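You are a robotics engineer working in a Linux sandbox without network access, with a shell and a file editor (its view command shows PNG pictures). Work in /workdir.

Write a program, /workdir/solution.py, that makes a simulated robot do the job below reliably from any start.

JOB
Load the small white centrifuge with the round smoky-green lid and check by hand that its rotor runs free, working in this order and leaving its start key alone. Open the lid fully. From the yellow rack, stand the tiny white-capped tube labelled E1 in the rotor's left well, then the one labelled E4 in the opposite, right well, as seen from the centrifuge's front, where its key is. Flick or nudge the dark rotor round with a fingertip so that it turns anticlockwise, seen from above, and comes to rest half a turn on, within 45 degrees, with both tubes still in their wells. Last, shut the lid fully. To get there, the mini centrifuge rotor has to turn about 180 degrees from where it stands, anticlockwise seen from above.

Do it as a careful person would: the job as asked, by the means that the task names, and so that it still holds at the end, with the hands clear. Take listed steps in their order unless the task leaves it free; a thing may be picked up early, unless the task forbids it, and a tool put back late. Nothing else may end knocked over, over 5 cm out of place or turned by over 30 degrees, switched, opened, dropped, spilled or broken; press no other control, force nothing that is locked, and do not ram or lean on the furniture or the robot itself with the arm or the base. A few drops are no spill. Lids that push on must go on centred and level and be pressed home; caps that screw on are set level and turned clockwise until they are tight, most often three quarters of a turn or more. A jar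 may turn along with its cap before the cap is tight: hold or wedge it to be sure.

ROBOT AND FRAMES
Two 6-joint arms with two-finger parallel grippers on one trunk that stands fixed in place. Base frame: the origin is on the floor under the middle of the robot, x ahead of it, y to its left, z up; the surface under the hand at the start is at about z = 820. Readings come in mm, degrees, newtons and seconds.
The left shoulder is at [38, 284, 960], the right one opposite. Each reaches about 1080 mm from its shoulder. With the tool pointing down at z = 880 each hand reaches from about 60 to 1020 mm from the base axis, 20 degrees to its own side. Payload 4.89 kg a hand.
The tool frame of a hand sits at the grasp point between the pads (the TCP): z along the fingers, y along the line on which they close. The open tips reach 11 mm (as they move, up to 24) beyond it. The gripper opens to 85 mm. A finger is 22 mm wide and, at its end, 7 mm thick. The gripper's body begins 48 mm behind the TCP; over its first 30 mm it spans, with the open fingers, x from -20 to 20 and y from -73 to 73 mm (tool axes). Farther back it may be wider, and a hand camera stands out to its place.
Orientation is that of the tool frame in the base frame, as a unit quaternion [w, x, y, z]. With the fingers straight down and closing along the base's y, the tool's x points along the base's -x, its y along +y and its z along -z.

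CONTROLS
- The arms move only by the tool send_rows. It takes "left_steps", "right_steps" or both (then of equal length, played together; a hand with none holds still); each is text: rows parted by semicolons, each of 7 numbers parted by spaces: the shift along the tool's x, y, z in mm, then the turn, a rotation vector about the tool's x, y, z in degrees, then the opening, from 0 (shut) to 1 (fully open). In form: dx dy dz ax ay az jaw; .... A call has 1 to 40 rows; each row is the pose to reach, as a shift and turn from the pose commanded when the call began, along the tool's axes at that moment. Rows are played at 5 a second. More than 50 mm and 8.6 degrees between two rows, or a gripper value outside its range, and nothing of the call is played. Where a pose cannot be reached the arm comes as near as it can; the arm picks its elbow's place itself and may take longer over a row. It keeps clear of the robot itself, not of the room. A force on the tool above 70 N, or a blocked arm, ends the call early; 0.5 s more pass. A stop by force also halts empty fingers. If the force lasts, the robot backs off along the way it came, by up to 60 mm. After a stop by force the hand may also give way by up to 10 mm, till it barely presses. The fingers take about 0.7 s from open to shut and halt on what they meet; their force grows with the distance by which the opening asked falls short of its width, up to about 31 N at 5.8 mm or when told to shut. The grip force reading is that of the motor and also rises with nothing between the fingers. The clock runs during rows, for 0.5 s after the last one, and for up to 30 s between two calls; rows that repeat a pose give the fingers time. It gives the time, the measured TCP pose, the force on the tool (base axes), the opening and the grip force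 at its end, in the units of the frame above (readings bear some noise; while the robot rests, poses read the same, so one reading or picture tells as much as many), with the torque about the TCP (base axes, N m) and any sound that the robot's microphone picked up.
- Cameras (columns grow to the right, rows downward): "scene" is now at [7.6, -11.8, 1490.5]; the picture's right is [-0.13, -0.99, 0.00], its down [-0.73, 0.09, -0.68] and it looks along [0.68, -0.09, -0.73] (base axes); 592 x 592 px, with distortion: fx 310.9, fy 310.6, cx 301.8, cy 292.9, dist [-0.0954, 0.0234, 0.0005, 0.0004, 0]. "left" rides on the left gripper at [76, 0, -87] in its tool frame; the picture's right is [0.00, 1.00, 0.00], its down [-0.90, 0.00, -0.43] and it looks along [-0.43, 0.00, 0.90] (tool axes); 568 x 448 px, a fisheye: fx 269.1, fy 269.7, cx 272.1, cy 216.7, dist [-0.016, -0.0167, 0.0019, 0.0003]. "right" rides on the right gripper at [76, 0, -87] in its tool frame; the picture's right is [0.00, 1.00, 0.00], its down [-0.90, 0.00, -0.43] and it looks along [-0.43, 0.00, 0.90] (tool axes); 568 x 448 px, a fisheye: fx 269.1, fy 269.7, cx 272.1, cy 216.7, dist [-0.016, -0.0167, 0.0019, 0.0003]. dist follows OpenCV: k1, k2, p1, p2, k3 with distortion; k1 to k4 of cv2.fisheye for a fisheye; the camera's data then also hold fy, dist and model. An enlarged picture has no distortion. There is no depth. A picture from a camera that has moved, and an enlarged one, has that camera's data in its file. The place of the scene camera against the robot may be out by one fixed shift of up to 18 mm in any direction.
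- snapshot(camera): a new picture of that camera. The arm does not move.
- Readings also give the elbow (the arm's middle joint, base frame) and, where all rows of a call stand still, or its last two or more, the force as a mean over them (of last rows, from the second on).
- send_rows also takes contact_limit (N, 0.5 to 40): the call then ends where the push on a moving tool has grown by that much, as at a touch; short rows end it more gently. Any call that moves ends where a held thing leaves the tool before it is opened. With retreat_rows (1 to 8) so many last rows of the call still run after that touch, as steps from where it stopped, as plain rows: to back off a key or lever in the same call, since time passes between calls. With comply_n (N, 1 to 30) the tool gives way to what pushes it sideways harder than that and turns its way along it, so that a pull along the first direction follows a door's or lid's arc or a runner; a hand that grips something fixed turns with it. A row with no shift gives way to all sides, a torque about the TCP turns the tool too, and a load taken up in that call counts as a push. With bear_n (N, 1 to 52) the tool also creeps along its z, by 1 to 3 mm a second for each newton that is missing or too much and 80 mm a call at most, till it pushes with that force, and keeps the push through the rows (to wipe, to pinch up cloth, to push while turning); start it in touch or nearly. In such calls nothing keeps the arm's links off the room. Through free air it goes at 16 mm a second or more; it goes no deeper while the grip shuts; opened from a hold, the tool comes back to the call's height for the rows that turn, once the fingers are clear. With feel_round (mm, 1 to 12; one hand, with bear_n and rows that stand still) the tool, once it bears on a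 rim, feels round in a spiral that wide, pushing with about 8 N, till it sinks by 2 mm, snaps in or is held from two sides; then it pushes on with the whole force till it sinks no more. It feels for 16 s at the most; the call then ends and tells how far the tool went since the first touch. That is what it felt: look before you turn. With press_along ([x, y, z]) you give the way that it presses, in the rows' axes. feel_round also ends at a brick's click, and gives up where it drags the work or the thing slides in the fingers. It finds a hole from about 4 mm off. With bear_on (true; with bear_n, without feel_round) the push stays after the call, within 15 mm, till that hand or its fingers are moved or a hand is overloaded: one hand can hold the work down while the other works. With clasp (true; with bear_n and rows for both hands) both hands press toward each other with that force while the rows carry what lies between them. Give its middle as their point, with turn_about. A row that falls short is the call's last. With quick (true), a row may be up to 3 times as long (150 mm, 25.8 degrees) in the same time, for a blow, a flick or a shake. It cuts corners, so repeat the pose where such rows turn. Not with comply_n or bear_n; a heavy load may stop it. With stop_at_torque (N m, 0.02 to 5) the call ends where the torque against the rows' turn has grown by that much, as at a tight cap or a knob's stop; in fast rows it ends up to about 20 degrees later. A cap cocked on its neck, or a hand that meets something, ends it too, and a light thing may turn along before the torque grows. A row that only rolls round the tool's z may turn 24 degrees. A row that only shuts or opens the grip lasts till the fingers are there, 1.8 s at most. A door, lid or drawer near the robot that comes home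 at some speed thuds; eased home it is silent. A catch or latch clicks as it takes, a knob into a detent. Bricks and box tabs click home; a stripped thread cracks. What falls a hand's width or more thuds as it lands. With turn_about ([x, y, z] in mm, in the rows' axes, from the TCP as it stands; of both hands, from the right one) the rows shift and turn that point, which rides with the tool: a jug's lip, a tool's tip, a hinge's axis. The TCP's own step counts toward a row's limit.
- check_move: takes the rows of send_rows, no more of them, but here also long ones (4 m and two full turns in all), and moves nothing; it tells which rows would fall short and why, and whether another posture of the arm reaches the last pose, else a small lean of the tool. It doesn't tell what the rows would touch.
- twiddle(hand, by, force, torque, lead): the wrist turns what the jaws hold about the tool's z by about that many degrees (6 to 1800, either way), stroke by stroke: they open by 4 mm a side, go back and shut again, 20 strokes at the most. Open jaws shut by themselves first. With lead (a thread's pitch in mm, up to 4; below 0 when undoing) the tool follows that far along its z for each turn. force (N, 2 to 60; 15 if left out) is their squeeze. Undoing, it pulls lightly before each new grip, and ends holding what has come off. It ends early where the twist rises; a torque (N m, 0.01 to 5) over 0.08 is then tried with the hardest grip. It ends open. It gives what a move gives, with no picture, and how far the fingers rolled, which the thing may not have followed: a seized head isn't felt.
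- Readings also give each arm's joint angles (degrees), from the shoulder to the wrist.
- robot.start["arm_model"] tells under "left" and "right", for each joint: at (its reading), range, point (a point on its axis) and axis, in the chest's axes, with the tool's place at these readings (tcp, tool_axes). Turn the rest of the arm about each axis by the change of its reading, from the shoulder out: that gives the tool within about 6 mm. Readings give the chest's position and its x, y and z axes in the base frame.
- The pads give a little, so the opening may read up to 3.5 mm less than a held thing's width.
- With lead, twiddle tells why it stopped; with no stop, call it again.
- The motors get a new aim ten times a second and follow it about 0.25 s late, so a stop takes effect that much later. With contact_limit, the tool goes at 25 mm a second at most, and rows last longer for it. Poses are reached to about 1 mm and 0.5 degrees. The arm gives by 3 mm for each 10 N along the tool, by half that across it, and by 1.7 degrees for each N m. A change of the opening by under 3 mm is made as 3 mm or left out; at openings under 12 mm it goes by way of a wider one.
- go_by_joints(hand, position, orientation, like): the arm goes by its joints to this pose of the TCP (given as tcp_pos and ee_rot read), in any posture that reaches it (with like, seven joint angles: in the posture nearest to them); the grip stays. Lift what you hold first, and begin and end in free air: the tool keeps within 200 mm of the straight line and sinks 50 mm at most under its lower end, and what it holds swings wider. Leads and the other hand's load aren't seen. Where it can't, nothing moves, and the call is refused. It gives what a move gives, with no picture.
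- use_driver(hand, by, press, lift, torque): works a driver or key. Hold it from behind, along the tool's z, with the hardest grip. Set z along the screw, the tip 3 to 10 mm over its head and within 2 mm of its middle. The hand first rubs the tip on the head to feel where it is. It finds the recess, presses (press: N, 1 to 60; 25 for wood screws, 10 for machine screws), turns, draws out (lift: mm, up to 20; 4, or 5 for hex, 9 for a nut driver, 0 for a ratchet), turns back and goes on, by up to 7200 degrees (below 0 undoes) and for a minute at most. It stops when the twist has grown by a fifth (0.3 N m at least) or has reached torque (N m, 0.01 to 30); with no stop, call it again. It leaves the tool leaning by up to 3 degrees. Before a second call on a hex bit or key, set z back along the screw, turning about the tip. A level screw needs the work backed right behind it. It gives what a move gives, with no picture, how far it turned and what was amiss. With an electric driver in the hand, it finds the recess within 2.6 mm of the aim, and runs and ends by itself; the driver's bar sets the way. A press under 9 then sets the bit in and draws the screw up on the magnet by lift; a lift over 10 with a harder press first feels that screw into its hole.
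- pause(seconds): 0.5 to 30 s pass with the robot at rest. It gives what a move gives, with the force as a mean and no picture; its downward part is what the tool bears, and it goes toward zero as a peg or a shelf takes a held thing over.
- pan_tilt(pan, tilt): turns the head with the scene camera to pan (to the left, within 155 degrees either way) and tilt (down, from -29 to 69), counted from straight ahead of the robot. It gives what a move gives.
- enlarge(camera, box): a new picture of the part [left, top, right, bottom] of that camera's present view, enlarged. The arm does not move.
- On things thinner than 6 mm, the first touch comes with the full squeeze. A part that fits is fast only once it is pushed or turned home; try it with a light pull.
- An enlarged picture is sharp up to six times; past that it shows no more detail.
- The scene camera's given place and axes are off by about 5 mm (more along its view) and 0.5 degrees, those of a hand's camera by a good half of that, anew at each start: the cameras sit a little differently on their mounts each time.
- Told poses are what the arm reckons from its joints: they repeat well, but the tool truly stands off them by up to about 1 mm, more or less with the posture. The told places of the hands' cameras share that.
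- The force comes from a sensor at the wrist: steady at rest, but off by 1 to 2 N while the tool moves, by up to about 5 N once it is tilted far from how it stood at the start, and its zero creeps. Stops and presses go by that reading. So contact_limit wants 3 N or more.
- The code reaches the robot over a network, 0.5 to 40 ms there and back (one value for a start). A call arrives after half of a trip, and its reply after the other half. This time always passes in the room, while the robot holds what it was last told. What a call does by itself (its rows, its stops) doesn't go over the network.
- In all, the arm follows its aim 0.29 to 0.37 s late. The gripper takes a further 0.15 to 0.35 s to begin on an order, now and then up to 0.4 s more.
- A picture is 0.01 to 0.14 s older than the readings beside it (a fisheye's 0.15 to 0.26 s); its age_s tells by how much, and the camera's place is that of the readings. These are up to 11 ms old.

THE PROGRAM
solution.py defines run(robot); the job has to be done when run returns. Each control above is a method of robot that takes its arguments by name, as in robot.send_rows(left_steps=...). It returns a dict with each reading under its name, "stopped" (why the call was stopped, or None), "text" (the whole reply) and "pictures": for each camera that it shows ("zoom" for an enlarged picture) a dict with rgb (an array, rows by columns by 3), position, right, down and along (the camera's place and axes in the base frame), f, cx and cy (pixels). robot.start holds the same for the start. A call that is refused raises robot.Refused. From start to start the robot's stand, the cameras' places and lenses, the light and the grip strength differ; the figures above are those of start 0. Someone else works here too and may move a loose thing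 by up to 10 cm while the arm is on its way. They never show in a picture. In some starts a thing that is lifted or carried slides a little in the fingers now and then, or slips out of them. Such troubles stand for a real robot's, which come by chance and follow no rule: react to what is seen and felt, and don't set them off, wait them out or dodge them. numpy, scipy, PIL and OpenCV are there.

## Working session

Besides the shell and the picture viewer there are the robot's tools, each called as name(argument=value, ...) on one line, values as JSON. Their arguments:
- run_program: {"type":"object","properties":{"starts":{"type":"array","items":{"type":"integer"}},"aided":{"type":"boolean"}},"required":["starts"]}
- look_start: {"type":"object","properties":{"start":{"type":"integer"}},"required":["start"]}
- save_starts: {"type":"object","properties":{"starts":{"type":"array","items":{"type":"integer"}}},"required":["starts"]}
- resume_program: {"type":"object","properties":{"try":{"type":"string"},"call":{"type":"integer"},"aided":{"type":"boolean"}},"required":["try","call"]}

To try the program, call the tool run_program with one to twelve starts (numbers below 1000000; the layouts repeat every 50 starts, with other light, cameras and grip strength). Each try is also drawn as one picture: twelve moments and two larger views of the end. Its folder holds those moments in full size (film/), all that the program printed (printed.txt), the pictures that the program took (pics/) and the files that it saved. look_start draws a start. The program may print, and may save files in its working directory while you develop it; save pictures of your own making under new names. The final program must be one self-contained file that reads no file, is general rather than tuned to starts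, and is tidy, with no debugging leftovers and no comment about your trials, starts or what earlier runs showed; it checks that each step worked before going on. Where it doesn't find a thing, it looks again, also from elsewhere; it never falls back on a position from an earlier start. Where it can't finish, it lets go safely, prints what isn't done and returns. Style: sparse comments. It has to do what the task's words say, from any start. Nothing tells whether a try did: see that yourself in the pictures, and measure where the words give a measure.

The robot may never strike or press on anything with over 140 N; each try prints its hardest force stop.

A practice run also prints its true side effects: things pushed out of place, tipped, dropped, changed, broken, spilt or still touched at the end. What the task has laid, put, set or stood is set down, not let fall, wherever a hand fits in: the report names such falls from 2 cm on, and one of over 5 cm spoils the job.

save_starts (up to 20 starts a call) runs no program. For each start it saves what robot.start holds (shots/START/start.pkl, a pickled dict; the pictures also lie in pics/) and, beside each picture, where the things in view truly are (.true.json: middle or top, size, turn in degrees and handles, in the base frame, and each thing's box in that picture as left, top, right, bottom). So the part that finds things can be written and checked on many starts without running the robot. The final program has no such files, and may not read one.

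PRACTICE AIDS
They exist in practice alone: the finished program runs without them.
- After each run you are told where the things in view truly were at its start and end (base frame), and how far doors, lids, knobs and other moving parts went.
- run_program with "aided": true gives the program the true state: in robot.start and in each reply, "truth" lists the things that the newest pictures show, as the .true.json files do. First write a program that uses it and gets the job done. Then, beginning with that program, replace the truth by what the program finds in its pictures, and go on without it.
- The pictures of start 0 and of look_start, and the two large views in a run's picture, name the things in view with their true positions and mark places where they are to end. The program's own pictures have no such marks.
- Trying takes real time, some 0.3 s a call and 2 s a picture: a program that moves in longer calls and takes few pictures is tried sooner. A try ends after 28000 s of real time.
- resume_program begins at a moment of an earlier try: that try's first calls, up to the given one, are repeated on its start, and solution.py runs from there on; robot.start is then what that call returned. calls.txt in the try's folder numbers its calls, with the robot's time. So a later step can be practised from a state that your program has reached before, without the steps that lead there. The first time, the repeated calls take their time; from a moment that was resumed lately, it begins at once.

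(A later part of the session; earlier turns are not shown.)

View /workdir/runs/018_start18/film.png

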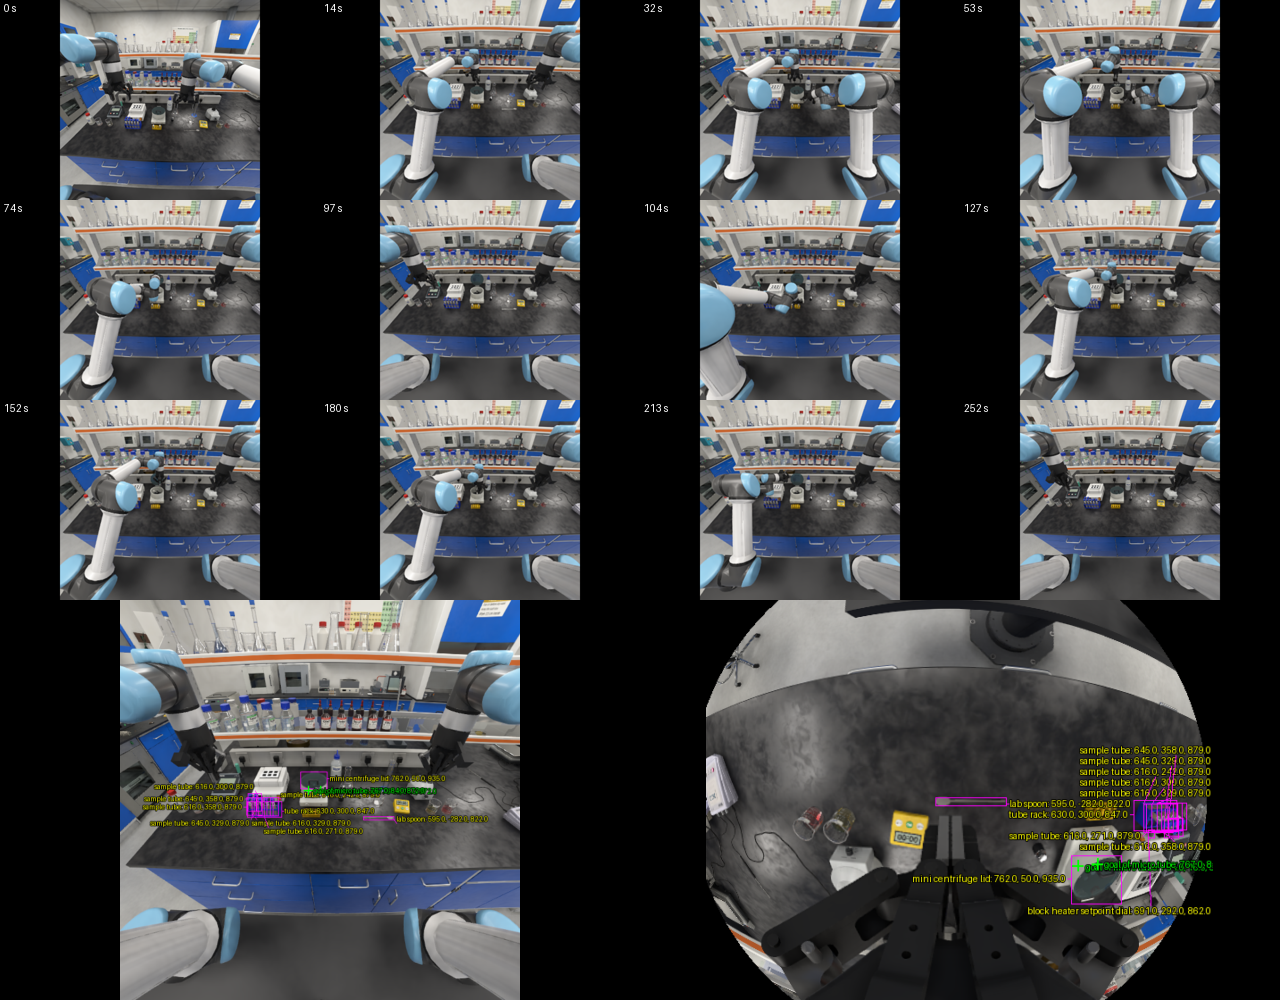

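```bash
cd /workdir; for s in 25 23; do grep -A17 "read_label E4" runs/018_start$s/log.txt | tail -18 | sed "s/{'lid.*}//" | cut -c1-170; done; grep " shut_lid " runs/018_start26/log.txt | tail -18 | cut -c1-130
```

```text
    read_label E4
#73 l pick 5 to [609.2 -22.5 915.7] err [-0.2 -0.5  0.2] f [0.  0.1 0.4] o 33.9 t 141.2  
#74 PIC load>pick  [([765.0, 33.0, 897.0], 0), ([610.0, -21.0, 849.0], 0)]
    fit_cap [609.   -22.29 873.7 ] 0.8381011
#75 l pick 2 to [609.  -22.3 905.7] err [-0.2  0.4 -0.5] f [-0.4  0.   0.4] o 33.9 t 142.3  
#76 l pick 7 to [609.  -22.3 878.7] err [-0.   0.4 -0.5] f [-0.1 -0.2  0.6] o 33.9 t 144.4  
#77 l pick 5 to [609.  -22.1 878.4] err [-0.   0.2 -0.2] f [-0.2  0.2  0.4] o 12.8 t 146.7  
#78 l pick 6 to [609.  -22.3 905.7] err [-0.2 -0.5 -0.2] f [-0.2 -0.3 -0.5] o 12.8 t 148.6  
#79 l pick 7 to [ 609.   -22.3 1012. ] err [ 0.2 -0.7  0.4] f [ 0.2 -0.1 -0.3] o 12.8 t 150.7  
#80 l insert 9 to [ 764.7  -35.6 1012. ] err [-0.2  1.1  0. ] f [-0.2  0.1  0.2] o 12.8 t 153.2  
#81 l insert 9 to [764.7 -35.6 975.2] err [0.  0.1 0.5] f [ 0.3 -0.1  0.3] o 12.8 t 155.7  
#82 PIC load>insert>see_rotor  [([765.0, 33.0, 897.0], 0), ([766.0, -34.0, 945.0], 0)]
    fit_rotor [764.39  -1.53 820.    -0.13] 0.79150516
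    fit_foot [763.9  -35.73 921.5 ] 0.97416115
#83 l insert 7 to [765.1 -35.4 952.2] err [ 0.5  0.1 -0.4] f [-0.2  0.3  0.6] o 12.8 t 157.8  
#84 l insert 21 to [765.1 -35.4 923.2] err [ 0.7 -0.3  4.9] f [ 0.1 -0.2  1.5] o 12.8 t 162.4 SHORT stopped in row 20 (left hand): the force on the tool changed by as muc
#85 l insert 5 to [765.8 -35.7 928.1] err [0.  0.  0.1] f [0.2 0.1 0.7] o 22.4 t 164.5  
#86 l insert 4 to [765.8 -35.7 970. ] err [-0.3 -0.2 -0.7] f [-0.5  0.  -0.2] o 22.4 t 166.0  
    read_label E4
#73 l pick 5 to [559.7 -21.  915.7] err [-0.6 -0.   1. ] f [-0.2 -0.1 -0.1] o 33.5 t 139.6  
#74 PIC load>pick  [([715.0, 34.0, 897.0], 0), ([560.0, -21.0, 849.0], 0)]
    fit_cap [559.31 -21.29 873.7 ] 0.8502584
#75 l pick 2 to [559.3 -21.3 905.7] err [-0.1  0.3 -0.4] f [-0.6  0.3 -0.1] o 33.5 t 140.7  
#76 l pick 7 to [559.3 -21.3 878.7] err [ 0.2 -0.7 -0.5] f [-0.6 -0.3  0.4] o 33.5 t 142.8  
#77 l pick 5 to [559.4 -21.6 878.4] err [-0.  -0.4 -0.2] f [-0.7 -0.5  0.4] o 12.7 t 145.1  
#78 l pick 6 to [559.3 -21.3 905.7] err [ 0.8 -0.4  0.7] f [-0.4  0.  -1.4] o 12.7 t 146.9  
#79 l pick 7 to [ 559.3  -21.3 1012. ] err [-0.4 -0.2 -0.1] f [-0.5 -0.2 -0.5] o 12.7 t 149.0  
#80 l insert 9 to [ 715.3  -34.1 1012. ] err [ 0.2  0.3 -0.3] f [-0.1  0.3  0. ] o 12.7 t 151.5  
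#81 l insert 9 to [715.3 -34.1 975.2] err [0.4 0.4 0.7] f [-0.6 -0.2  0.3] o 12.7 t 153.9  
#82 PIC load>insert>see_rotor  [([715.0, 34.0, 897.0], 0), ([716.0, -34.0, 947.0], 0)]
    fit_rotor [715.52  -0.28 820.    -0.29] 0.790919
    fit_foot [716.09 -33.94 921.7 ] 0.9822008
#83 l insert 7 to [715.1 -34.4 952.2] err [-0.1 -0.1 -0.1] f [ 0.4 -0.4  0.9] o 12.4 t 156.1  
#84 l insert 21 to [715.1 -34.4 923.2] err [ 0.  -0.1  4.1] f [-0.3 -0.1  0.6] o 12.4 t 160.8 SHORT stopped in row 21 (left hand): the force on the tool changed by as muc
#85 l insert 5 to [715.1 -34.5 927.3] err [0.  0.1 0. ] f [0.  0.  0.3] o 23.2 t 162.8  
#86 l insert 4 to [715.1 -34.5 970. ] err [0.1 0.1 0.1] f [-0.3  0.3 -0.7] o 23.2 t 164.3  
#109 l shut_lid 19 to [ 731.   134.8 1008.5] err [-0.2  0.6  0.2] f [-3.8  0.4 -5.2] o 0.0 t 216.1  
#110 l shut_lid 4 to [ 684.6  183.1 1030. ] err [-0.  -0.4  0.1] f [-5.1 -0.7 -5.8] o 0.0 t 217.6  
#112 l shut_lid 13 to [ 605.6  119.8 1100. ] err [ 0.3 -0.5  0. ] f [-1.2  2.1 -1.9] o 0.0 t 220.9  
#113 l shut_lid 6 to [ 705.8   49.5 1106.5] err [ 0.8 -0.   0. ] f [-0.2  1.  -0.2] o 0.0 t 222.8  
#114 l shut_lid 20 to [644.7  49.7 982.4] err [ 0.1 -0.2  0.5] f [-1.1  0.6 -0.1] o 0.0 t 229.7  
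#115 l shut_lid 2 to [643.1  49.7 975.5] err [-0.1 -0.1 -0.1] f [-0.4  0.4  0.1] o 0.0 t 230.8  
#116 l shut_lid 1 to [642.8  49.7 973.5] err [-0.5  0.  -0.7] f [-0.4  0.9  0.7] o 0.0 t 231.6  
#117 l shut_lid 1 to [642.4  49.7 971.4] err [ 0.   0.3 -0.5] f [-0.6  1.3  0. ] o 0.0 t 232.5  
#118 l shut_lid 1 to [642.1  49.7 969.4] err [ 0.2  0.2 -0.6] f [-0.5  1.5 -0.4] o 0.0 t 233.4  
#119 l shut_lid 1 to [641.8  49.7 967.4] err [ 0.6  0.  -0.5] f [-0.6  1.1 -0.8] o 0.0 t 234.3  
#120 l shut_lid 1 to [641.5  49.7 965.3] err [0.  0.2 0.2] f [0.1 1.  1.4] o 0.0 t 235.1  
#121 l shut_lid 1 to [641.2  49.7 963.3] err [0.1 0.1 1.5] f [-1.6  1.8  3.7] o 0.0 t 236.0  
#122 l shut_lid 1 to [641.   49.7 961.3] err [0.2 0.1 2.7] f [-0.9  1.8  6.9] o 0.0 t 236.9  
#123 l shut_lid 1 to [640.8  49.7 959.2] err [0.1 0.3 4. ] f [-0.9  2.5  9.9] o 0.0 t 237.8  
#124 l shut_lid 1 to [640.7  49.7 957.2] err [-0.6 -0.1  1.9] f [-1.4  1.9  5.6] o 0.0 t 238.7   heard: click
#125 l shut_lid 3 to [640.9  49.7 960.2] err [ 0.3  0.  -0.4] f [-1.   2.5 -0.7] o 0.0 t 239.9  
#126 l shut_lid 5 to [622.3  49.7 977. ] err [ 0.1 -0.1 -0.6] f [-0.2  1.4 -0.9] o 0.0 t 241.6  
#127 l shut_lid 4 to [ 640.4   49.7 1025. ] err [ 0.  -0.7  0.5] f [-1.   1.1 -1.3] o 0.0 t 243.1  
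```

run_program(starts=[28,29,30,31,32,33,34,35,36,37,38,39], aided=true)

```text
start 28: the program ran to its end; ended at 252 s after 130 calls; force stops 0; side effects: none; picture: runs/019_start28/film.png
truly, at the start (base frame, mm): mini centrifuge lid middle [711.0, 0.0, 935.0], turned to -0.0 degrees (shut 0.0, open 100.0); micro tube middle [560.0, 41.0, 849.0], turned -84.0 degrees; micro tube middle [560.0, -21.0, 849.0], turned -104.0 degrees; reagent bottle middle [887.0, -226.0, 1190.0], turned -95.0 degrees; reagent bottle middle [892.0, -144.0, 1190.0], turned -78.0 degrees; sample tube middle [566.0, 192.0, 879.0], turned -100.0 degrees; sample tube middle [566.0, 221.0, 879.0], turned -92.0 degrees; sample tube middle [566.0, 250.0, 879.0], turned -75.0 degrees; reagent bottle middle [890.0, -62.0, 1190.0], turned -71.0 degrees; sample tube middle [566.0, 279.0, 879.0], turned -74.0 degrees; test weight middle [680.0, -150.0, 843.0], turned 180.0 degrees; sample tube middle [566.0, 308.0, 879.0], turned -115.0 degrees; sample tube middle [595.0, 279.0, 879.0], turned -102.0 degrees; beaker middle [650.0, -350.0, 857.0], turned -90.0 degrees; sample tube middle [595.0, 308.0, 879.0], turned -101.0 degrees; lab spoon middle [545.0, -332.0, 822.0], turned -90.0 degrees
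truly, at the end (base frame, mm): mini centrifuge lid middle [711.0, 0.0, 935.0], turned to -0.0 degrees (shut 0.0, open 100.0); micro tube middle [714.0, -34.0, 897.0], turned 109.0 degrees; mini centrifuge left well top [714.0, -34.0, 872.0], turned 89.0 degrees; micro tube middle [716.0, 34.0, 897.0], turned 75.0 degrees; mini centrifuge right well top [716.0, 34.0, 872.0], turned 89.0 degrees; mini centrifuge rotor middle [715.0, 0.0, 876.0], turned to 178.5 degrees (shut 0.0, open 360.0); sample tube middle [566.0, 308.0, 879.0], turned -115.0 degrees; sample tube middle [566.0, 279.0, 879.0], turned -74.0 degrees; sample tube middle [566.0, 250.0, 879.0], turned -75.0 degrees; sample tube middle [595.0, 308.0, 879.0], turned -101.0 degrees; sample tube middle [595.0, 279.0, 879.0], turned -102.0 degrees; sample tube middle [566.0, 221.0, 879.0], turned -92.0 degrees; sample tube middle [566.0, 192.0, 879.0], turned -100.0 degrees; tube rack middle [580.0, 250.0, 847.0], turned -90.0 degrees; lab spoon middle [545.0, -332.0, 822.0], turned -90.0 degrees; block heater setpoint dial middle [641.0, 242.0, 862.0], turned to 0.0 degrees (shut 0.0, open 270.0)
truly, parts that move: mini centrifuge lid turns from 0 (shut) to 100 (open) degrees: -0 at the start, -0 to 100 on the way, -0 at the end; block heater setpoint dial turns from 0 (shut) to 270 (open) degrees: 0 at the start, 0 to 0 on the way, 0 at the end; lab timer add key slides from 0 (shut) to 2 (open) mm: -0 at the start, -0 to -0 on the way, -0 at the end; lab timer start key slides from 0 (shut) to 2 (open) mm: -0 at the start, -0 to -0 on the way, -0 at the end; mini centrifuge start key slides from 0 (shut) to 2 (open) mm: -0 at the start, -0 to -0 on the way, -0 at the end; block heater power switch turns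 from -7 (shut) to 7 (open) degrees: -7 at the start, -7 to -7 on the way, -7 at the end; mini centrifuge rotor turns from 0 (shut) to 360 (open) degrees: 0 at the start, -0.2 to 178.5 on the way, 178.5 at the end; middle island cupboard left drawer slides from 0 (shut) to 390 (open) mm: 0 at the start, 0 to 0 on the way, 0 at the end
Done: both tubes are loaded, the rotor ran free for half a turn and the lid is shut.

start 29: the program ran to its end; ended at 254 s after 130 calls; force stops 0; side effects: none; picture: runs/019_start29/film.png
truly, at the start (base frame, mm): mini centrifuge lid middle [761.0, 0.0, 935.0], turned to -0.0 degrees (shut 0.0, open 100.0); micro tube middle [610.0, 41.0, 849.0], turned -84.0 degrees; micro tube middle [610.0, -21.0, 849.0], turned -104.0 degrees; sample tube middle [616.0, 192.0, 879.0], turned -100.0 degrees; sample tube middle [616.0, 221.0, 879.0], turned -92.0 degrees; sample tube middle [616.0, 250.0, 879.0], turned -75.0 degrees; sample tube middle [616.0, 279.0, 879.0], turned -74.0 degrees; sample tube middle [645.0, 279.0, 879.0], turned -102.0 degrees; sample tube middle [616.0, 308.0, 879.0], turned -115.0 degrees; sample tube middle [645.0, 308.0, 879.0], turned -101.0 degrees; block heater power switch middle [694.0, 186.0, 866.0], turned to -7.0 degrees (shut -7.0, open 7.0); tube rack middle [630.0, 250.0, 847.0], turned -90.0 degrees; block heater setpoint dial middle [691.0, 242.0, 862.0], turned to 0.0 degrees (shut 0.0, open 270.0); mini centrifuge start key middle [663.0, 35.0, 847.0], slid to -0.0 (shut 0.0, open 2.0); micro tube rack middle [620.0, 10.0, 831.0], turned -90.0 degrees; lab bottle middle [950.0, 141.0, 1206.0], turned -71.0 degrees
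truly, at the end (base frame, mm): mini centrifuge lid middle [761.0, 0.0, 935.0], turned to -0.0 degrees (shut 0.0, open 100.0); micro tube middle [764.0, -34.0, 897.0], turned 94.0 degrees; mini centrifuge left well top [764.0, -34.0, 872.0], turned 87.0 degrees; micro tube middle [767.0, 34.0, 897.0], turned 74.0 degrees; mini centrifuge right well top [767.0, 34.0, 872.0], turned 87.0 degrees; mini centrifuge rotor middle [765.0, 0.0, 876.0], turned to 177.1 degrees (shut 0.0, open 360.0); sample tube middle [616.0, 308.0, 879.0], turned -115.0 degrees; sample tube middle [616.0, 279.0, 879.0], turned -74.0 degrees; sample tube middle [616.0, 250.0, 879.0], turned -75.0 degrees; sample tube middle [616.0, 221.0, 879.0], turned -92.0 degrees; sample tube middle [645.0, 308.0, 879.0], turned -101.0 degrees; sample tube middle [645.0, 279.0, 879.0], turned -102.0 degrees; sample tube middle [616.0, 192.0, 879.0], turned -100.0 degrees; lab spoon middle [595.0, -332.0, 822.0], turned -90.0 degrees; tube rack middle [630.0, 250.0, 847.0], turned -90.0 degrees; lab timer add key middle [648.0, -443.0, 843.0], slid to -0.0 (shut 0.0, open 2.0)
truly, parts that move: mini centrifuge lid turns from 0 (shut) to 100 (open) degrees: -0 at the start, -0 to 100 on the way, -0 at the end; block heater power switch turns from -7 (shut) to 7 (open) degrees: -7 at the start, -7 to -7 on the way, -7 at the end; block heater setpoint dial turns from 0 (shut) to 270 (open) degrees: 0 at the start, 0 to 0 on the way, 0 at the end; mini centrifuge start key slides from 0 (shut) to 2 (open) mm: -0 at the start, -0 to -0 on the way, -0 at the end; lab timer add key slides from 0 (shut) to 2 (open) mm: -0 at the start, -0 to -0 on the way, -0 at the end; lab timer start key slides from 0 (shut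) to 2 (open) mm: -0 at the start, -0 to -0 on the way, -0 at the end; mini centrifuge rotor turns from 0 (shut) to 360 (open) degrees: 0 at the start, -0.2 to 177.1 on the way, 177.1 at the end; middle island cupboard left drawer slides from 0 (shut) to 390 (open) mm: 0 at the start, 0 to 0 on the way, 0 at the end
Done: both tubes are loaded, the rotor ran free for half a turn and the lid is shut.

start 30: the program ran to its end; ended at 238 s after 130 calls; force stops 0; side effects: none; picture: runs/019_start30/film.png
truly, at the start (base frame, mm): mini centrifuge lid middle [711.0, 50.0, 935.0], turned to -0.0 degrees (shut 0.0, open 100.0); micro tube middle [560.0, 91.0, 849.0], turned -84.0 degrees; micro tube middle [560.0, 29.0, 849.0], turned -104.0 degrees; sample tube middle [566.0, 242.0, 879.0], turned -100.0 degrees; sample tube middle [566.0, 271.0, 879.0], turned -92.0 degrees; sample tube middle [566.0, 300.0, 879.0], turned -75.0 degrees; sample tube middle [566.0, 329.0, 879.0], turned -74.0 degrees; sample tube middle [566.0, 358.0, 879.0], turned -115.0 degrees; sample tube middle [595.0, 329.0, 879.0], turned -102.0 degrees; sample tube middle [595.0, 358.0, 879.0], turned -101.0 degrees
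truly, at the end (base frame, mm): mini centrifuge lid middle [711.0, 50.0, 935.0], turned to -0.0 degrees (shut 0.0, open 100.0); micro tube middle [713.0, 16.0, 897.0], turned 94.0 degrees; mini centrifuge left well top [714.0, 16.0, 872.0], turned 87.0 degrees; micro tube middle [717.0, 84.0, 897.0], turned 73.0 degrees; mini centrifuge right well top [717.0, 84.0, 872.0], turned 87.0 degrees; mini centrifuge rotor middle [715.0, 50.0, 876.0], turned to 177.2 degrees (shut 0.0, open 360.0); sample tube middle [566.0, 329.0, 879.0], turned -74.0 degrees; sample tube middle [566.0, 358.0, 879.0], turned -115.0 degrees; sample tube middle [566.0, 300.0, 879.0], turned -75.0 degrees; sample tube middle [566.0, 271.0, 879.0], turned -92.0 degrees; sample tube middle [566.0, 242.0, 879.0], turned -100.0 degrees; sample tube middle [595.0, 329.0, 879.0], turned -102.0 degrees; sample tube middle [595.0, 358.0, 879.0], turned -101.0 degrees; tube rack middle [580.0, 300.0, 847.0], turned -90.0 degrees; lab spoon middle [545.0, -282.0, 822.0], turned -90.0 degrees; lab timer add key middle [598.0, -394.0, 843.0], slid to -0.0 (shut 0.0, open 2.0)
truly, parts that move: mini centrifuge lid turns from 0 (shut) to 100 (open) degrees: -0 at the start, -0 to 100 on the way, -0 at the end; block heater setpoint dial turns from 0 (shut) to 270 (open) degrees: 0 at the start, 0 to 0 on the way, 0 at the end; block heater power switch turns from -7 (shut) to 7 (open) degrees: -7 at the start, -7 to -7 on the way, -7 at the end; lab timer add key slides from 0 (shut) to 2 (open) mm: -0 at the start, -0 to -0 on the way, -0 at the end; lab timer start key slides from 0 (shut) to 2 (open) mm: -0 at the start, -0 to -0 on the way, -0 at the end; lab timer clear key slides from 0 (shut) to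 2 (open) mm: -0 at the start, -0 to -0 on the way, -0 at the end; mini centrifuge start key slides from 0 (shut) to 2 (open) mm: -0 at the start, -0 to -0 on the way, -0 at the end; mini centrifuge rotor turns from 0 (shut) to 360 (open) degrees: 0 at the start, 0 to 177.2 on the way, 177.2 at the end
Done: both tubes are loaded, the rotor ran free for half a turn and the lid is shut.

start 31: the program ran to its end; ended at 252 s after 137 calls; force stops 0; side effects: none; picture: runs/019_start31/film.png
truly, at the start (base frame, mm): mini centrifuge lid middle [711.0, -50.0, 935.0], turned to -0.0 degrees (shut 0.0, open 100.0); micro tube middle [560.0, -9.0, 849.0], turned -84.0 degrees; micro tube middle [560.0, -71.0, 849.0], turned -104.0 degrees; reagent bottle middle [892.0, -194.0, 1190.0], turned -78.0 degrees; reagent bottle middle [887.0, -276.0, 1190.0], turned -95.0 degrees; sample tube middle [566.0, 171.0, 879.0], turned -92.0 degrees; sample tube middle [566.0, 142.0, 879.0], turned -100.0 degrees; sample tube middle [566.0, 200.0, 879.0], turned -75.0 degrees; reagent bottle middle [890.0, -112.0, 1190.0], turned -71.0 degrees; test weight middle [680.0, -200.0, 843.0], turned 180.0 degrees; sample tube middle [566.0, 229.0, 879.0], turned -74.0 degrees; sample tube middle [566.0, 258.0, 879.0], turned -115.0 degrees; sample tube middle [595.0, 229.0, 879.0], turned -102.0 degrees; micro tube rack middle [570.0, -40.0, 831.0], turned -90.0 degrees; sample tube middle [595.0, 258.0, 879.0], turned -101.0 degrees; mini centrifuge start key middle [613.0, -15.0, 847.0], slid to -0.0 (shut 0.0, open 2.0)
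truly, at the end (base frame, mm): mini centrifuge lid middle [711.0, -50.0, 935.0], turned to -0.0 degrees (shut 0.0, open 100.0); micro tube middle [714.0, -83.0, 897.0], turned 110.0 degrees; mini centrifuge left well top [714.0, -84.0, 872.0], turned 88.0 degrees; micro tube middle [716.0, -16.0, 897.0], turned 73.0 degrees; mini centrifuge right well top [716.0, -16.0, 872.0], turned 88.0 degrees; mini centrifuge rotor middle [715.0, -50.0, 876.0], turned to 177.6 degrees (shut 0.0, open 360.0); sample tube middle [566.0, 258.0, 879.0], turned -115.0 degrees; sample tube middle [566.0, 229.0, 879.0], turned -74.0 degrees; sample tube middle [595.0, 258.0, 879.0], turned -101.0 degrees; sample tube middle [566.0, 200.0, 879.0], turned -75.0 degrees; sample tube middle [595.0, 229.0, 879.0], turned -102.0 degrees; sample tube middle [566.0, 171.0, 879.0], turned -92.0 degrees; sample tube middle [566.0, 142.0, 879.0], turned -100.0 degrees; lab spoon middle [545.0, -382.0, 822.0], turned -90.0 degrees; tube rack middle [580.0, 200.0, 847.0], turned -90.0 degrees; beaker middle [590.0, 460.0, 857.0], turned -90.0 degrees
truly, parts that move: mini centrifuge lid turns from 0 (shut) to 100 (open) degrees: -0 at the start, -0 to 100 on the way, -0 at the end; mini centrifuge start key slides from 0 (shut) to 2 (open) mm: -0 at the start, -0 to -0 on the way, -0 at the end; block heater setpoint dial turns from 0 (shut) to 270 (open) degrees: 0 at the start, 0 to 0 on the way, 0 at the end; lab timer add key slides from 0 (shut) to 2 (open) mm: -0 at the start, -0 to -0 on the way, -0 at the end; block heater power switch turns from -7 (shut) to 7 (open) degrees: -7 at the start, -7 to -7 on the way, -7 at the end; mini centrifuge rotor turns from 0 (shut) to 360 (open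) degrees: 0 at the start, -0.1 to 177.6 on the way, 177.6 at the end; middle island cupboard left drawer slides from 0 (shut) to 390 (open) mm: 0 at the start, 0 to 0 on the way, 0 at the end
Done: both tubes are loaded, the rotor ran free for half a turn and the lid is shut.

start 32: the program ran to its end; ended at 250 s after 129 calls; force stops 0; side effects: none; picture: runs/019_start32/film.png
truly, at the start (base frame, mm): mini centrifuge lid middle [711.0, 0.0, 935.0], turned to -0.0 degrees (shut 0.0, open 100.0); micro tube middle [560.0, 41.0, 849.0], turned -84.0 degrees; micro tube middle [560.0, -21.0, 849.0], turned -104.0 degrees; sample tube middle [566.0, 279.0, 879.0], turned -74.0 degrees; sample tube middle [566.0, 308.0, 879.0], turned -115.0 degrees; sample tube middle [566.0, 250.0, 879.0], turned -75.0 degrees; sample tube middle [595.0, 279.0, 879.0], turned -102.0 degrees; sample tube middle [566.0, 221.0, 879.0], turned -92.0 degrees; sample tube middle [595.0, 308.0, 879.0], turned -101.0 degrees; sample tube middle [566.0, 192.0, 879.0], turned -100.0 degrees; tube rack middle [580.0, 250.0, 847.0], turned -90.0 degrees; block heater setpoint dial middle [641.0, 242.0, 862.0], turned to 0.0 degrees (shut 0.0, open 270.0); block heater power switch middle [644.0, 186.0, 866.0], turned to -7.0 degrees (shut -7.0, open 7.0); lab bottle middle [899.0, 240.0, 1206.0], turned -89.0 degrees; lab bottle middle [908.0, 346.0, 1223.0], turned -104.0 degrees; cordless conductivity probe middle [775.0, 427.0, 917.0], turned -180.0 degrees
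truly, at the end (base frame, mm): mini centrifuge lid middle [711.0, 0.0, 935.0], turned to -0.0 degrees (shut 0.0, open 100.0); micro tube middle [715.0, -33.0, 897.0], turned 104.0 degrees; mini centrifuge left well top [715.0, -34.0, 872.0], turned 89.0 degrees; micro tube middle [715.0, 34.0, 897.0], turned 74.0 degrees; mini centrifuge right well top [716.0, 34.0, 872.0], turned 89.0 degrees; mini centrifuge rotor middle [715.0, 0.0, 876.0], turned to 179.1 degrees (shut 0.0, open 360.0); sample tube middle [566.0, 308.0, 879.0], turned -115.0 degrees; sample tube middle [566.0, 279.0, 879.0], turned -74.0 degrees; sample tube middle [566.0, 250.0, 879.0], turned -75.0 degrees; sample tube middle [595.0, 308.0, 879.0], turned -101.0 degrees; sample tube middle [595.0, 279.0, 879.0], turned -102.0 degrees; sample tube middle [566.0, 221.0, 879.0], turned -92.0 degrees; sample tube middle [566.0, 192.0, 879.0], turned -100.0 degrees; tube rack middle [580.0, 250.0, 847.0], turned -90.0 degrees; lab spoon middle [545.0, -332.0, 822.0], turned -90.0 degrees; block heater setpoint dial middle [641.0, 242.0, 862.0], turned to 0.0 degrees (shut 0.0, open 270.0)
truly, parts that move: mini centrifuge lid turns from 0 (shut) to 100 (open) degrees: -0 at the start, -0 to 100 on the way, -0 at the end; block heater setpoint dial turns from 0 (shut) to 270 (open) degrees: 0 at the start, 0 to 0 on the way, 0 at the end; block heater power switch turns from -7 (shut) to 7 (open) degrees: -7 at the start, -7 to -7 on the way, -7 at the end; lab timer add key slides from 0 (shut) to 2 (open) mm: -0 at the start, -0 to -0 on the way, -0 at the end; lab timer start key slides from 0 (shut) to 2 (open) mm: -0 at the start, -0 to -0 on the way, -0 at the end; mini centrifuge start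 key slides from 0 (shut) to 2 (open) mm: -0 at the start, -0 to -0 on the way, -0 at the end; mini centrifuge rotor turns from 0 (shut) to 360 (open) degrees: 0 at the start, 0 to 179.1 on the way, 179.1 at the end; middle island cupboard left drawer slides from 0 (shut) to 390 (open) mm: 0 at the start, 0 to 0 on the way, 0 at the end
Done: both tubes are loaded, the rotor ran free for half a turn and the lid is shut.

start 33: the program ran to its end; ended at 255 s after 130 calls; force stops 0; side effects: none; picture: runs/019_start33/film.png
truly, at the start (base frame, mm): mini centrifuge lid middle [761.0, 0.0, 935.0], turned to -0.0 degrees (shut 0.0, open 100.0); micro tube middle [610.0, 41.0, 849.0], turned -84.0 degrees; micro tube middle [610.0, -21.0, 849.0], turned -104.0 degrees; sample tube middle [616.0, 221.0, 879.0], turned -92.0 degrees; sample tube middle [616.0, 250.0, 879.0], turned -75.0 degrees; sample tube middle [616.0, 192.0, 879.0], turned -100.0 degrees
truly, at the end (base frame, mm): mini centrifuge lid middle [761.0, 0.0, 935.0], turned to -0.0 degrees (shut 0.0, open 100.0); micro tube middle [765.0, -34.0, 897.0], turned 95.0 degrees; mini centrifuge left well top [765.0, -34.0, 872.0], turned 89.0 degrees; micro tube middle [765.0, 34.0, 897.0], turned 75.0 degrees; mini centrifuge right well top [766.0, 34.0, 872.0], turned 89.0 degrees; mini centrifuge rotor middle [765.0, 0.0, 876.0], turned to 178.8 degrees (shut 0.0, open 360.0); sample tube middle [616.0, 308.0, 879.0], turned -115.0 degrees; sample tube middle [616.0, 279.0, 879.0], turned -74.0 degrees; sample tube middle [616.0, 250.0, 879.0], turned -75.0 degrees; sample tube middle [616.0, 221.0, 879.0], turned -92.0 degrees; sample tube middle [645.0, 308.0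, 879.0], turned -101.0 degrees; sample tube middle [645.0, 279.0, 879.0], turned -102.0 degrees; sample tube middle [616.0, 192.0, 879.0], turned -100.0 degrees; lab spoon middle [595.0, -332.0, 822.0], turned -90.0 degrees; tube rack middle [630.0, 250.0, 847.0], turned -90.0 degrees; lab timer add key middle [648.0, -443.0, 843.0], slid to -0.0 (shut 0.0, open 2.0)
truly, parts that move: mini centrifuge lid turns from 0 (shut) to 100 (open) degrees: -0 at the start, -0 to 100 on the way, -0 at the end; block heater setpoint dial turns from 0 (shut) to 270 (open) degrees: 0 at the start, 0 to 0 on the way, 0 at the end; block heater power switch turns from -7 (shut) to 7 (open) degrees: -7 at the start, -7 to -7 on the way, -7 at the end; lab timer clear key slides from 0 (shut) to 2 (open) mm: -0 at the start, -0 to -0 on the way, -0 at the end; mini centrifuge start key slides from 0 (shut) to 2 (open) mm: -0 at the start, -0 to -0 on the way, -0 at the end; mini centrifuge rotor turns from 0 (shut) to 360 (open) degrees: 0 at the start, -0.2 to 178.8 on the way, 178.8 at the end; middle island cupboard left drawer slides from 0 (shut) to 390 (open) mm: 0 at the start, 0 to 0 on the way, 0 at the end; lab timer add key slides from 0 (shut) to 2 (open) mm: -0 at the start, -0 to -0 on the way, -0 at the end
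Done: both tubes are loaded, the rotor ran free for half a turn and the lid is shut.

start 34: the program ran to its end; ended at 248 s after 129 calls; force stops 0; side effects: none; picture: runs/019_start34/film.png
truly, at the start (base frame, mm): mini centrifuge lid middle [711.0, 50.0, 935.0], turned to -0.0 degrees (shut 0.0, open 100.0); micro tube middle [560.0, 91.0, 849.0], turned -84.0 degrees; micro tube middle [560.0, 29.0, 849.0], turned -104.0 degrees; sample tube middle [566.0, 242.0, 879.0], turned -100.0 degrees; sample tube middle [566.0, 271.0, 879.0], turned -92.0 degrees; sample tube middle [566.0, 300.0, 879.0], turned -75.0 degrees; sample tube middle [566.0, 329.0, 879.0], turned -74.0 degrees; sample tube middle [595.0, 329.0, 879.0], turned -102.0 degrees; sample tube middle [566.0, 358.0, 879.0], turned -115.0 degrees; sample tube middle [595.0, 358.0, 879.0], turned -101.0 degrees; block heater power switch middle [644.0, 236.0, 866.0], turned to -7.0 degrees (shut -7.0, open 7.0)
truly, at the end (base frame, mm): mini centrifuge lid middle [711.0, 50.0, 935.0], turned to -0.0 degrees (shut 0.0, open 100.0); micro tube middle [714.0, 16.0, 897.0], turned 95.0 degrees; mini centrifuge left well top [714.0, 16.0, 872.0], turned 88.0 degrees; micro tube middle [716.0, 84.0, 897.0], turned 74.0 degrees; mini centrifuge right well top [717.0, 84.0, 872.0], turned 88.0 degrees; mini centrifuge rotor middle [715.0, 50.0, 876.0], turned to 177.6 degrees (shut 0.0, open 360.0); sample tube middle [566.0, 329.0, 879.0], turned -74.0 degrees; sample tube middle [566.0, 358.0, 879.0], turned -115.0 degrees; sample tube middle [566.0, 300.0, 879.0], turned -75.0 degrees; sample tube middle [566.0, 271.0, 879.0], turned -92.0 degrees; sample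 tube middle [566.0, 242.0, 879.0], turned -100.0 degrees; sample tube middle [595.0, 329.0, 879.0], turned -102.0 degrees; sample tube middle [595.0, 358.0, 879.0], turned -101.0 degrees; tube rack middle [580.0, 300.0, 847.0], turned -90.0 degrees; lab spoon middle [545.0, -282.0, 822.0], turned -90.0 degrees; lab timer add key middle [598.0, -394.0, 843.0], slid to -0.0 (shut 0.0, open 2.0)
truly, parts that move: mini centrifuge lid turns from 0 (shut) to 100 (open) degrees: -0 at the start, -0 to 100 on the way, -0 at the end; block heater power switch turns from -7 (shut) to 7 (open) degrees: -7 at the start, -7 to -7 on the way, -7 at the end; block heater setpoint dial turns from 0 (shut) to 270 (open) degrees: 0 at the start, 0 to 0 on the way, 0 at the end; lab timer start key slides from 0 (shut) to 2 (open) mm: -0 at the start, -0 to -0 on the way, -0 at the end; lab timer clear key slides from 0 (shut) to 2 (open) mm: -0 at the start, -0 to -0 on the way, -0 at the end; mini centrifuge start key slides from 0 (shut) to 2 (open) mm: -0 at the start, -0 to -0 on the way, -0 at the end; mini centrifuge rotor turns from 0 (shut) to 360 (open) degrees: 0 at the start, 0 to 177.6 on the way, 177.6 at the end; middle island cupboard left drawer slides from 0 (shut) to 390 (open) mm: 0 at the start, 0 to 0 on the way, 0 at the end
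Done: both tubes are loaded, the rotor ran free for half a turn and the lid is shut.

start 35: the program ran to its end; ended at 227 s after 124 calls; force stops 0; side effects: none; picture: runs/019_start35/film.png
truly, at the start (base frame, mm): mini centrifuge lid middle [711.0, -50.0, 935.0], turned to -0.0 degrees (shut 0.0, open 100.0); micro tube middle [560.0, -9.0, 849.0], turned -84.0 degrees; micro tube middle [560.0, -71.0, 849.0], turned -104.0 degrees; reagent bottle middle [887.0, -276.0, 1190.0], turned -95.0 degrees; reagent bottle middle [892.0, -194.0, 1190.0], turned -78.0 degrees; reagent bottle middle [890.0, -112.0, 1190.0], turned -71.0 degrees; test weight middle [680.0, -200.0, 843.0], turned 180.0 degrees; sample tube middle [566.0, 142.0, 879.0], turned -100.0 degrees; sample tube middle [566.0, 171.0, 879.0], turned -92.0 degrees; reagent bottle middle [887.0, -431.0, 1190.0], turned -73.0 degrees; beaker middle [650.0, -400.0, 857.0], turned -90.0 degrees; reagent bottle middle [887.0, -31.0, 1190.0], turned -82.0 degrees; sample tube middle [566.0, 200.0, 879.0], turned -75.0 degrees; lab spoon middle [545.0, -382.0, 822.0], turned -90.0 degrees; sample tube middle [566.0, 229.0, 879.0], turned -74.0 degrees; micro tube rack middle [570.0, -40.0, 831.0], turned -90.0 degrees
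truly, at the end (base frame, mm): mini centrifuge lid middle [810.0, -50.0, 1012.0], turned to 100.0 degrees (shut 0.0, open 100.0); micro tube middle [715.0, -16.0, 897.0], turned -84.0 degrees; mini centrifuge left well top [715.0, -16.0, 872.0], turned -90.0 degrees; micro tube middle [600.0, -44.0, 826.0], turned 175.0 degrees; mini centrifuge rotor middle [715.0, -50.0, 876.0], turned to -0.2 degrees (shut 0.0, open 360.0); sample tube middle [566.0, 258.0, 879.0], turned -115.0 degrees; sample tube middle [566.0, 229.0, 879.0], turned -74.0 degrees; sample tube middle [595.0, 258.0, 879.0], turned -101.0 degrees; sample tube middle [566.0, 200.0, 879.0], turned -75.0 degrees; sample tube middle [595.0, 229.0, 879.0], turned -102.0 degrees; sample tube middle [566.0, 171.0, 879.0], turned -92.0 degrees; sample tube middle [566.0, 142.0, 879.0], turned -100.0 degrees; lab spoon middle [545.0, -382.0, 822.0], turned -90.0 degrees; beaker middle [590.0, 460.0, 857.0], turned -90.0 degrees; tube rack middle [580.0, 200.0, 847.0], turned -90.0 degrees; beaker middle [650.0, -400.0, 857.0], turned -90.0 degrees
truly, parts that move: mini centrifuge lid turns from 0 (shut) to 100 (open) degrees: -0 at the start, -0 to 100 on the way, 100 at the end; block heater setpoint dial turns from 0 (shut) to 270 (open) degrees: 0 at the start, 0 to 0 on the way, 0 at the end; lab timer add key slides from 0 (shut) to 2 (open) mm: -0 at the start, -0 to -0 on the way, -0 at the end; block heater power switch turns from -7 (shut) to 7 (open) degrees: -7 at the start, -7 to -7 on the way, -7 at the end; mini centrifuge start key slides from 0 (shut) to 2 (open) mm: -0 at the start, -0 to -0 on the way, -0 at the end; mini centrifuge rotor turns from 0 (shut) to 360 (open) degrees: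 0 at the start, -0.3 to 0 on the way, -0.2 at the end; middle island cupboard left drawer slides from 0 (shut) to 390 (open) mm: 0 at the start, 0 to 0 on the way, 0 at the end; lab timer start key slides from 0 (shut) to 2 (open) mm: -0 at the start, -0 to -0 on the way, -0 at the end
Stopped because tube E4 is not to be found in the yellow rack. Not done: stand E4 in the right well; turn the rotor half a turn; shut the lid.

start 36: the program ran to its end; ended at 249 s after 132 calls; force stops 0; side effects: none; picture: runs/019_start36/film.png
truly, at the start (base frame, mm): mini centrifuge lid middle [711.0, 0.0, 935.0], turned to -0.0 degrees (shut 0.0, open 100.0); micro tube middle [560.0, 41.0, 849.0], turned -84.0 degrees; micro tube middle [560.0, -21.0, 849.0], turned -104.0 degrees; sample tube middle [566.0, 221.0, 879.0], turned -92.0 degrees; sample tube middle [566.0, 192.0, 879.0], turned -100.0 degrees; sample tube middle [566.0, 250.0, 879.0], turned -75.0 degrees; sample tube middle [566.0, 279.0, 879.0], turned -74.0 degrees; sample tube middle [595.0, 279.0, 879.0], turned -102.0 degrees; sample tube middle [566.0, 308.0, 879.0], turned -115.0 degrees; sample tube middle [595.0, 308.0, 879.0], turned -101.0 degrees; block heater power switch middle [644.0, 186.0, 866.0], turned to -7.0 degrees (shut -7.0, open 7.0); block heater setpoint dial middle [641.0, 242.0, 862.0], turned to 0.0 degrees (shut 0.0, open 270.0); tube rack middle [580.0, 250.0, 847.0], turned -90.0 degrees; lab bottle middle [899.0, 240.0, 1206.0], turned -89.0 degrees; lab bottle middle [900.0, 141.0, 1206.0], turned -71.0 degrees; lab bottle middle [908.0, 346.0, 1223.0], turned -104.0 degrees
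truly, at the end (base frame, mm): mini centrifuge lid middle [711.0, 0.0, 935.0], turned to -0.0 degrees (shut 0.0, open 100.0); micro tube middle [714.0, -34.0, 897.0], turned 95.0 degrees; mini centrifuge left well top [714.0, -34.0, 872.0], turned 88.0 degrees; micro tube middle [716.0, 33.0, 897.0], turned 75.0 degrees; mini centrifuge right well top [716.0, 34.0, 872.0], turned 88.0 degrees; mini centrifuge rotor middle [715.0, 0.0, 876.0], turned to 178.3 degrees (shut 0.0, open 360.0); sample tube middle [566.0, 308.0, 879.0], turned -115.0 degrees; sample tube middle [566.0, 279.0, 879.0], turned -74.0 degrees; sample tube middle [566.0, 250.0, 879.0], turned -75.0 degrees; sample tube middle [595.0, 308.0, 879.0], turned -101.0 degrees; sample tube middle [595.0, 279.0, 879.0], turned -102.0 degrees; sample tube middle [566.0, 221.0, 879.0], turned -92.0 degrees; sample tube middle [566.0, 192.0, 879.0], turned -100.0 degrees; tube rack middle [580.0, 250.0, 847.0], turned -90.0 degrees; lab spoon middle [545.0, -332.0, 822.0], turned -90.0 degrees; block heater setpoint dial middle [641.0, 242.0, 862.0], turned to 0.0 degrees (shut 0.0, open 270.0)
truly, parts that move: mini centrifuge lid turns from 0 (shut) to 100 (open) degrees: -0 at the start, -0 to 100 on the way, -0 at the end; block heater power switch turns from -7 (shut) to 7 (open) degrees: -7 at the start, -7 to -7 on the way, -7 at the end; block heater setpoint dial turns from 0 (shut) to 270 (open) degrees: 0 at the start, 0 to 0 on the way, 0 at the end; lab timer add key slides from 0 (shut) to 2 (open) mm: -0 at the start, -0 to -0 on the way, -0 at the end; lab timer start key slides from 0 (shut) to 2 (open) mm: -0 at the start, -0 to -0 on the way, -0 at the end; mini centrifuge start key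 slides from 0 (shut) to 2 (open) mm: -0 at the start, -0 to -0 on the way, -0 at the end; mini centrifuge rotor turns from 0 (shut) to 360 (open) degrees: 0 at the start, -0.1 to 178.3 on the way, 178.3 at the end; middle island cupboard left drawer slides from 0 (shut) to 390 (open) mm: 0 at the start, 0 to 0 on the way, 0 at the end
Done: both tubes are loaded, the rotor ran free for half a turn and the lid is shut.

start 37: the program ran to its end; ended at 258 s after 132 calls; force stops 0; side effects: none; picture: runs/019_start37/film.png
truly, at the start (base frame, mm): mini centrifuge lid middle [761.0, 0.0, 935.0], turned to -0.0 degrees (shut 0.0, open 100.0); micro tube middle [610.0, 41.0, 849.0], turned -84.0 degrees; micro tube middle [610.0, -21.0, 849.0], turned -104.0 degrees; sample tube middle [616.0, 221.0, 879.0], turned -92.0 degrees; sample tube middle [616.0, 192.0, 879.0], turned -100.0 degrees; sample tube middle [616.0, 250.0, 879.0], turned -75.0 degrees; sample tube middle [616.0, 279.0, 879.0], turned -74.0 degrees; sample tube middle [616.0, 308.0, 879.0], turned -115.0 degrees; sample tube middle [645.0, 279.0, 879.0], turned -102.0 degrees; sample tube middle [645.0, 308.0, 879.0], turned -101.0 degrees
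truly, at the end (base frame, mm): mini centrifuge lid middle [761.0, 0.0, 935.0], turned to -0.0 degrees (shut 0.0, open 100.0); micro tube middle [763.0, -34.0, 897.0], turned 93.0 degrees; mini centrifuge left well top [763.0, -34.0, 872.0], turned 86.0 degrees; micro tube middle [767.0, 34.0, 897.0], turned 72.0 degrees; mini centrifuge right well top [767.0, 34.0, 872.0], turned 86.0 degrees; mini centrifuge rotor middle [765.0, 0.0, 876.0], turned to 176.2 degrees (shut 0.0, open 360.0); sample tube middle [616.0, 308.0, 879.0], turned -115.0 degrees; sample tube middle [616.0, 279.0, 879.0], turned -74.0 degrees; sample tube middle [616.0, 250.0, 879.0], turned -75.0 degrees; sample tube middle [616.0, 221.0, 879.0], turned -92.0 degrees; sample tube middle [645.0, 308.0, 879.0], turned -101.0 degrees; sample tube middle [645.0, 279.0, 879.0], turned -102.0 degrees; sample tube middle [616.0, 192.0, 879.0], turned -100.0 degrees; lab spoon middle [595.0, -332.0, 822.0], turned -90.0 degrees; tube rack middle [630.0, 250.0, 847.0], turned -90.0 degrees; block heater setpoint dial middle [691.0, 242.0, 862.0], turned to 0.0 degrees (shut 0.0, open 270.0)
truly, parts that move: mini centrifuge lid turns from 0 (shut) to 100 (open) degrees: -0 at the start, -0 to 100 on the way, -0 at the end; block heater setpoint dial turns from 0 (shut) to 270 (open) degrees: 0 at the start, 0 to 0 on the way, 0 at the end; block heater power switch turns from -7 (shut) to 7 (open) degrees: -7 at the start, -7 to -7 on the way, -7 at the end; lab timer add key slides from 0 (shut) to 2 (open) mm: -0 at the start, -0 to -0 on the way, -0 at the end; lab timer start key slides from 0 (shut) to 2 (open) mm: -0 at the start, -0 to -0 on the way, -0 at the end; lab timer clear key slides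 from 0 (shut) to 2 (open) mm: -0 at the start, -0 to -0 on the way, -0 at the end; mini centrifuge start key slides from 0 (shut) to 2 (open) mm: -0 at the start, -0 to -0 on the way, -0 at the end; mini centrifuge rotor turns from 0 (shut) to 360 (open) degrees: 0 at the start, 0 to 176.2 on the way, 176.2 at the end
Done: both tubes are loaded, the rotor ran free for half a turn and the lid is shut.

start 38: the program ran to its end; ended at 249 s after 131 calls; force stops 0; side effects: none; picture: runs/019_start38/film.png
truly, at the start (base frame, mm): mini centrifuge lid middle [711.0, 50.0, 935.0], turned to -0.0 degrees (shut 0.0, open 100.0); micro tube middle [560.0, 91.0, 849.0], turned -84.0 degrees; micro tube middle [560.0, 29.0, 849.0], turned -104.0 degrees
truly, at the end (base frame, mm): mini centrifuge lid middle [712.0, 50.0, 935.0], turned to -0.0 degrees (shut 0.0, open 100.0); micro tube middle [714.0, 15.0, 897.0], turned 94.0 degrees; mini centrifuge left well top [714.0, 16.0, 872.0], turned 87.0 degrees; micro tube middle [718.0, 83.0, 897.0], turned 74.0 degrees; mini centrifuge right well top [718.0, 84.0, 872.0], turned 87.0 degrees; mini centrifuge rotor middle [716.0, 50.0, 876.0], turned to 177.0 degrees (shut 0.0, open 360.0); sample tube middle [566.0, 329.0, 879.0], turned -74.0 degrees; sample tube middle [566.0, 358.0, 879.0], turned -115.0 degrees; sample tube middle [566.0, 300.0, 879.0], turned -75.0 degrees; sample tube middle [566.0, 271.0, 879.0], turned -92.0 degrees; sample tube middle [566.0, 242.0, 879.0], turned -100.0 degrees; sample tube middle [595.0, 329.0, 879.0], turned -102.0 degrees; sample tube middle [595.0, 358.0, 879.0], turned -101.0 degrees; tube rack middle [580.0, 300.0, 847.0], turned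 -90.0 degrees; lab spoon middle [545.0, -282.0, 822.0], turned -90.0 degrees; lab timer add key middle [598.0, -393.0, 843.0], slid to -0.0 (shut 0.0, open 2.0)
truly, parts that move: mini centrifuge lid turns from 0 (shut) to 100 (open) degrees: -0 at the start, -0 to 100 on the way, -0 at the end; block heater setpoint dial turns from 0 (shut) to 270 (open) degrees: 0 at the start, 0 to 0 on the way, 0 at the end; block heater power switch turns from -7 (shut) to 7 (open) degrees: -7 at the start, -7 to -7 on the way, -7 at the end; lab timer add key slides from 0 (shut) to 2 (open) mm: -0 at the start, -0 to -0 on the way, -0 at the end; lab timer start key slides from 0 (shut) to 2 (open) mm: -0 at the start, -0 to -0 on the way, -0 at the end; lab timer clear key slides from 0 (shut) to 2 (open) mm: -0 at the start, -0 to -0 on the way, -0 at the end; mini centrifuge start key slides from 0 (shut) to 2 (open) mm: -0 at the start, -0 to -0 on the way, -0 at the end; mini centrifuge rotor turns from 0 (shut) to 360 (open) degrees: 0.1 at the start, -0.3 to 177 on the way, 177 at the end
Done: both tubes are loaded, the rotor ran free for half a turn and the lid is shut.

start 39: the program ran to its end; ended at 246 s after 131 calls; force stops 0; side effects: none; picture: runs/019_start39/film.png
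truly, at the start (base frame, mm): mini centrifuge lid middle [711.0, -50.0, 935.0], turned to -0.0 degrees (shut 0.0, open 100.0); micro tube middle [560.0, -9.0, 849.0], turned -84.0 degrees; micro tube middle [560.0, -71.0, 849.0], turned -104.0 degrees; sample tube middle [566.0, 171.0, 879.0], turned -92.0 degrees; sample tube middle [566.0, 200.0, 879.0], turned -75.0 degrees; sample tube middle [566.0, 142.0, 879.0], turned -100.0 degrees; sample tube middle [566.0, 229.0, 879.0], turned -74.0 degrees; sample tube middle [566.0, 258.0, 879.0], turned -115.0 degrees; sample tube middle [595.0, 229.0, 879.0], turned -102.0 degrees; sample tube middle [595.0, 258.0, 879.0], turned -101.0 degrees; tube rack middle [580.0, 200.0, 847.0], turned -90.0 degrees; block heater power switch middle [644.0, 136.0, 866.0], turned to -7.0 degrees (shut -7.0, open 7.0); block heater setpoint dial middle [641.0, 192.0, 862.0], turned to 0.0 degrees (shut 0.0, open 270.0)
truly, at the end (base frame, mm): mini centrifuge lid middle [711.0, -50.0, 935.0], turned to -0.0 degrees (shut 0.0, open 100.0); micro tube middle [716.0, -84.0, 897.0], turned 96.0 degrees; mini centrifuge left well top [715.0, -84.0, 872.0], turned 90.0 degrees; micro tube middle [715.0, -16.0, 897.0], turned 76.0 degrees; mini centrifuge right well top [715.0, -16.0, 872.0], turned 90.0 degrees; mini centrifuge rotor middle [715.0, -50.0, 876.0], turned to 179.6 degrees (shut 0.0, open 360.0); sample tube middle [566.0, 258.0, 879.0], turned -115.0 degrees; sample tube middle [566.0, 229.0, 879.0], turned -74.0 degrees; sample tube middle [595.0, 258.0, 879.0], turned -101.0 degrees; sample tube middle [566.0, 200.0, 879.0], turned -75.0 degrees; sample tube middle [595.0, 229.0, 879.0], turned -102.0 degrees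; sample tube middle [566.0, 171.0, 879.0], turned -92.0 degrees; sample tube middle [566.0, 142.0, 879.0], turned -100.0 degrees; lab spoon middle [545.0, -382.0, 822.0], turned -90.0 degrees; beaker middle [590.0, 460.0, 857.0], turned -90.0 degrees; tube rack middle [580.0, 200.0, 847.0], turned -90.0 degrees
truly, parts that move: mini centrifuge lid turns from 0 (shut) to 100 (open) degrees: -0 at the start, -0 to 100 on the way, -0 at the end; block heater power switch turns from -7 (shut) to 7 (open) degrees: -7 at the start, -7 to -7 on the way, -7 at the end; block heater setpoint dial turns from 0 (shut) to 270 (open) degrees: 0 at the start, 0 to 0 on the way, 0 at the end; lab timer add key slides from 0 (shut) to 2 (open) mm: -0 at the start, -0 to -0 on the way, -0 at the end; mini centrifuge start key slides from 0 (shut) to 2 (open) mm: -0 at the start, -0 to -0 on the way, -0 at the end; mini centrifuge rotor turns from 0 (shut) to 360 (open) degrees: 0 at the start, 0 to 179.6 on the way, 179.6 at the end; middle island cupboard left drawer slides from 0 (shut) to 390 (open) mm: 0 at the start, 0 to 0 on the way, 0 at the end
Done: both tubes are loaded, the rotor ran free for half a turn and the lid is shut.
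```

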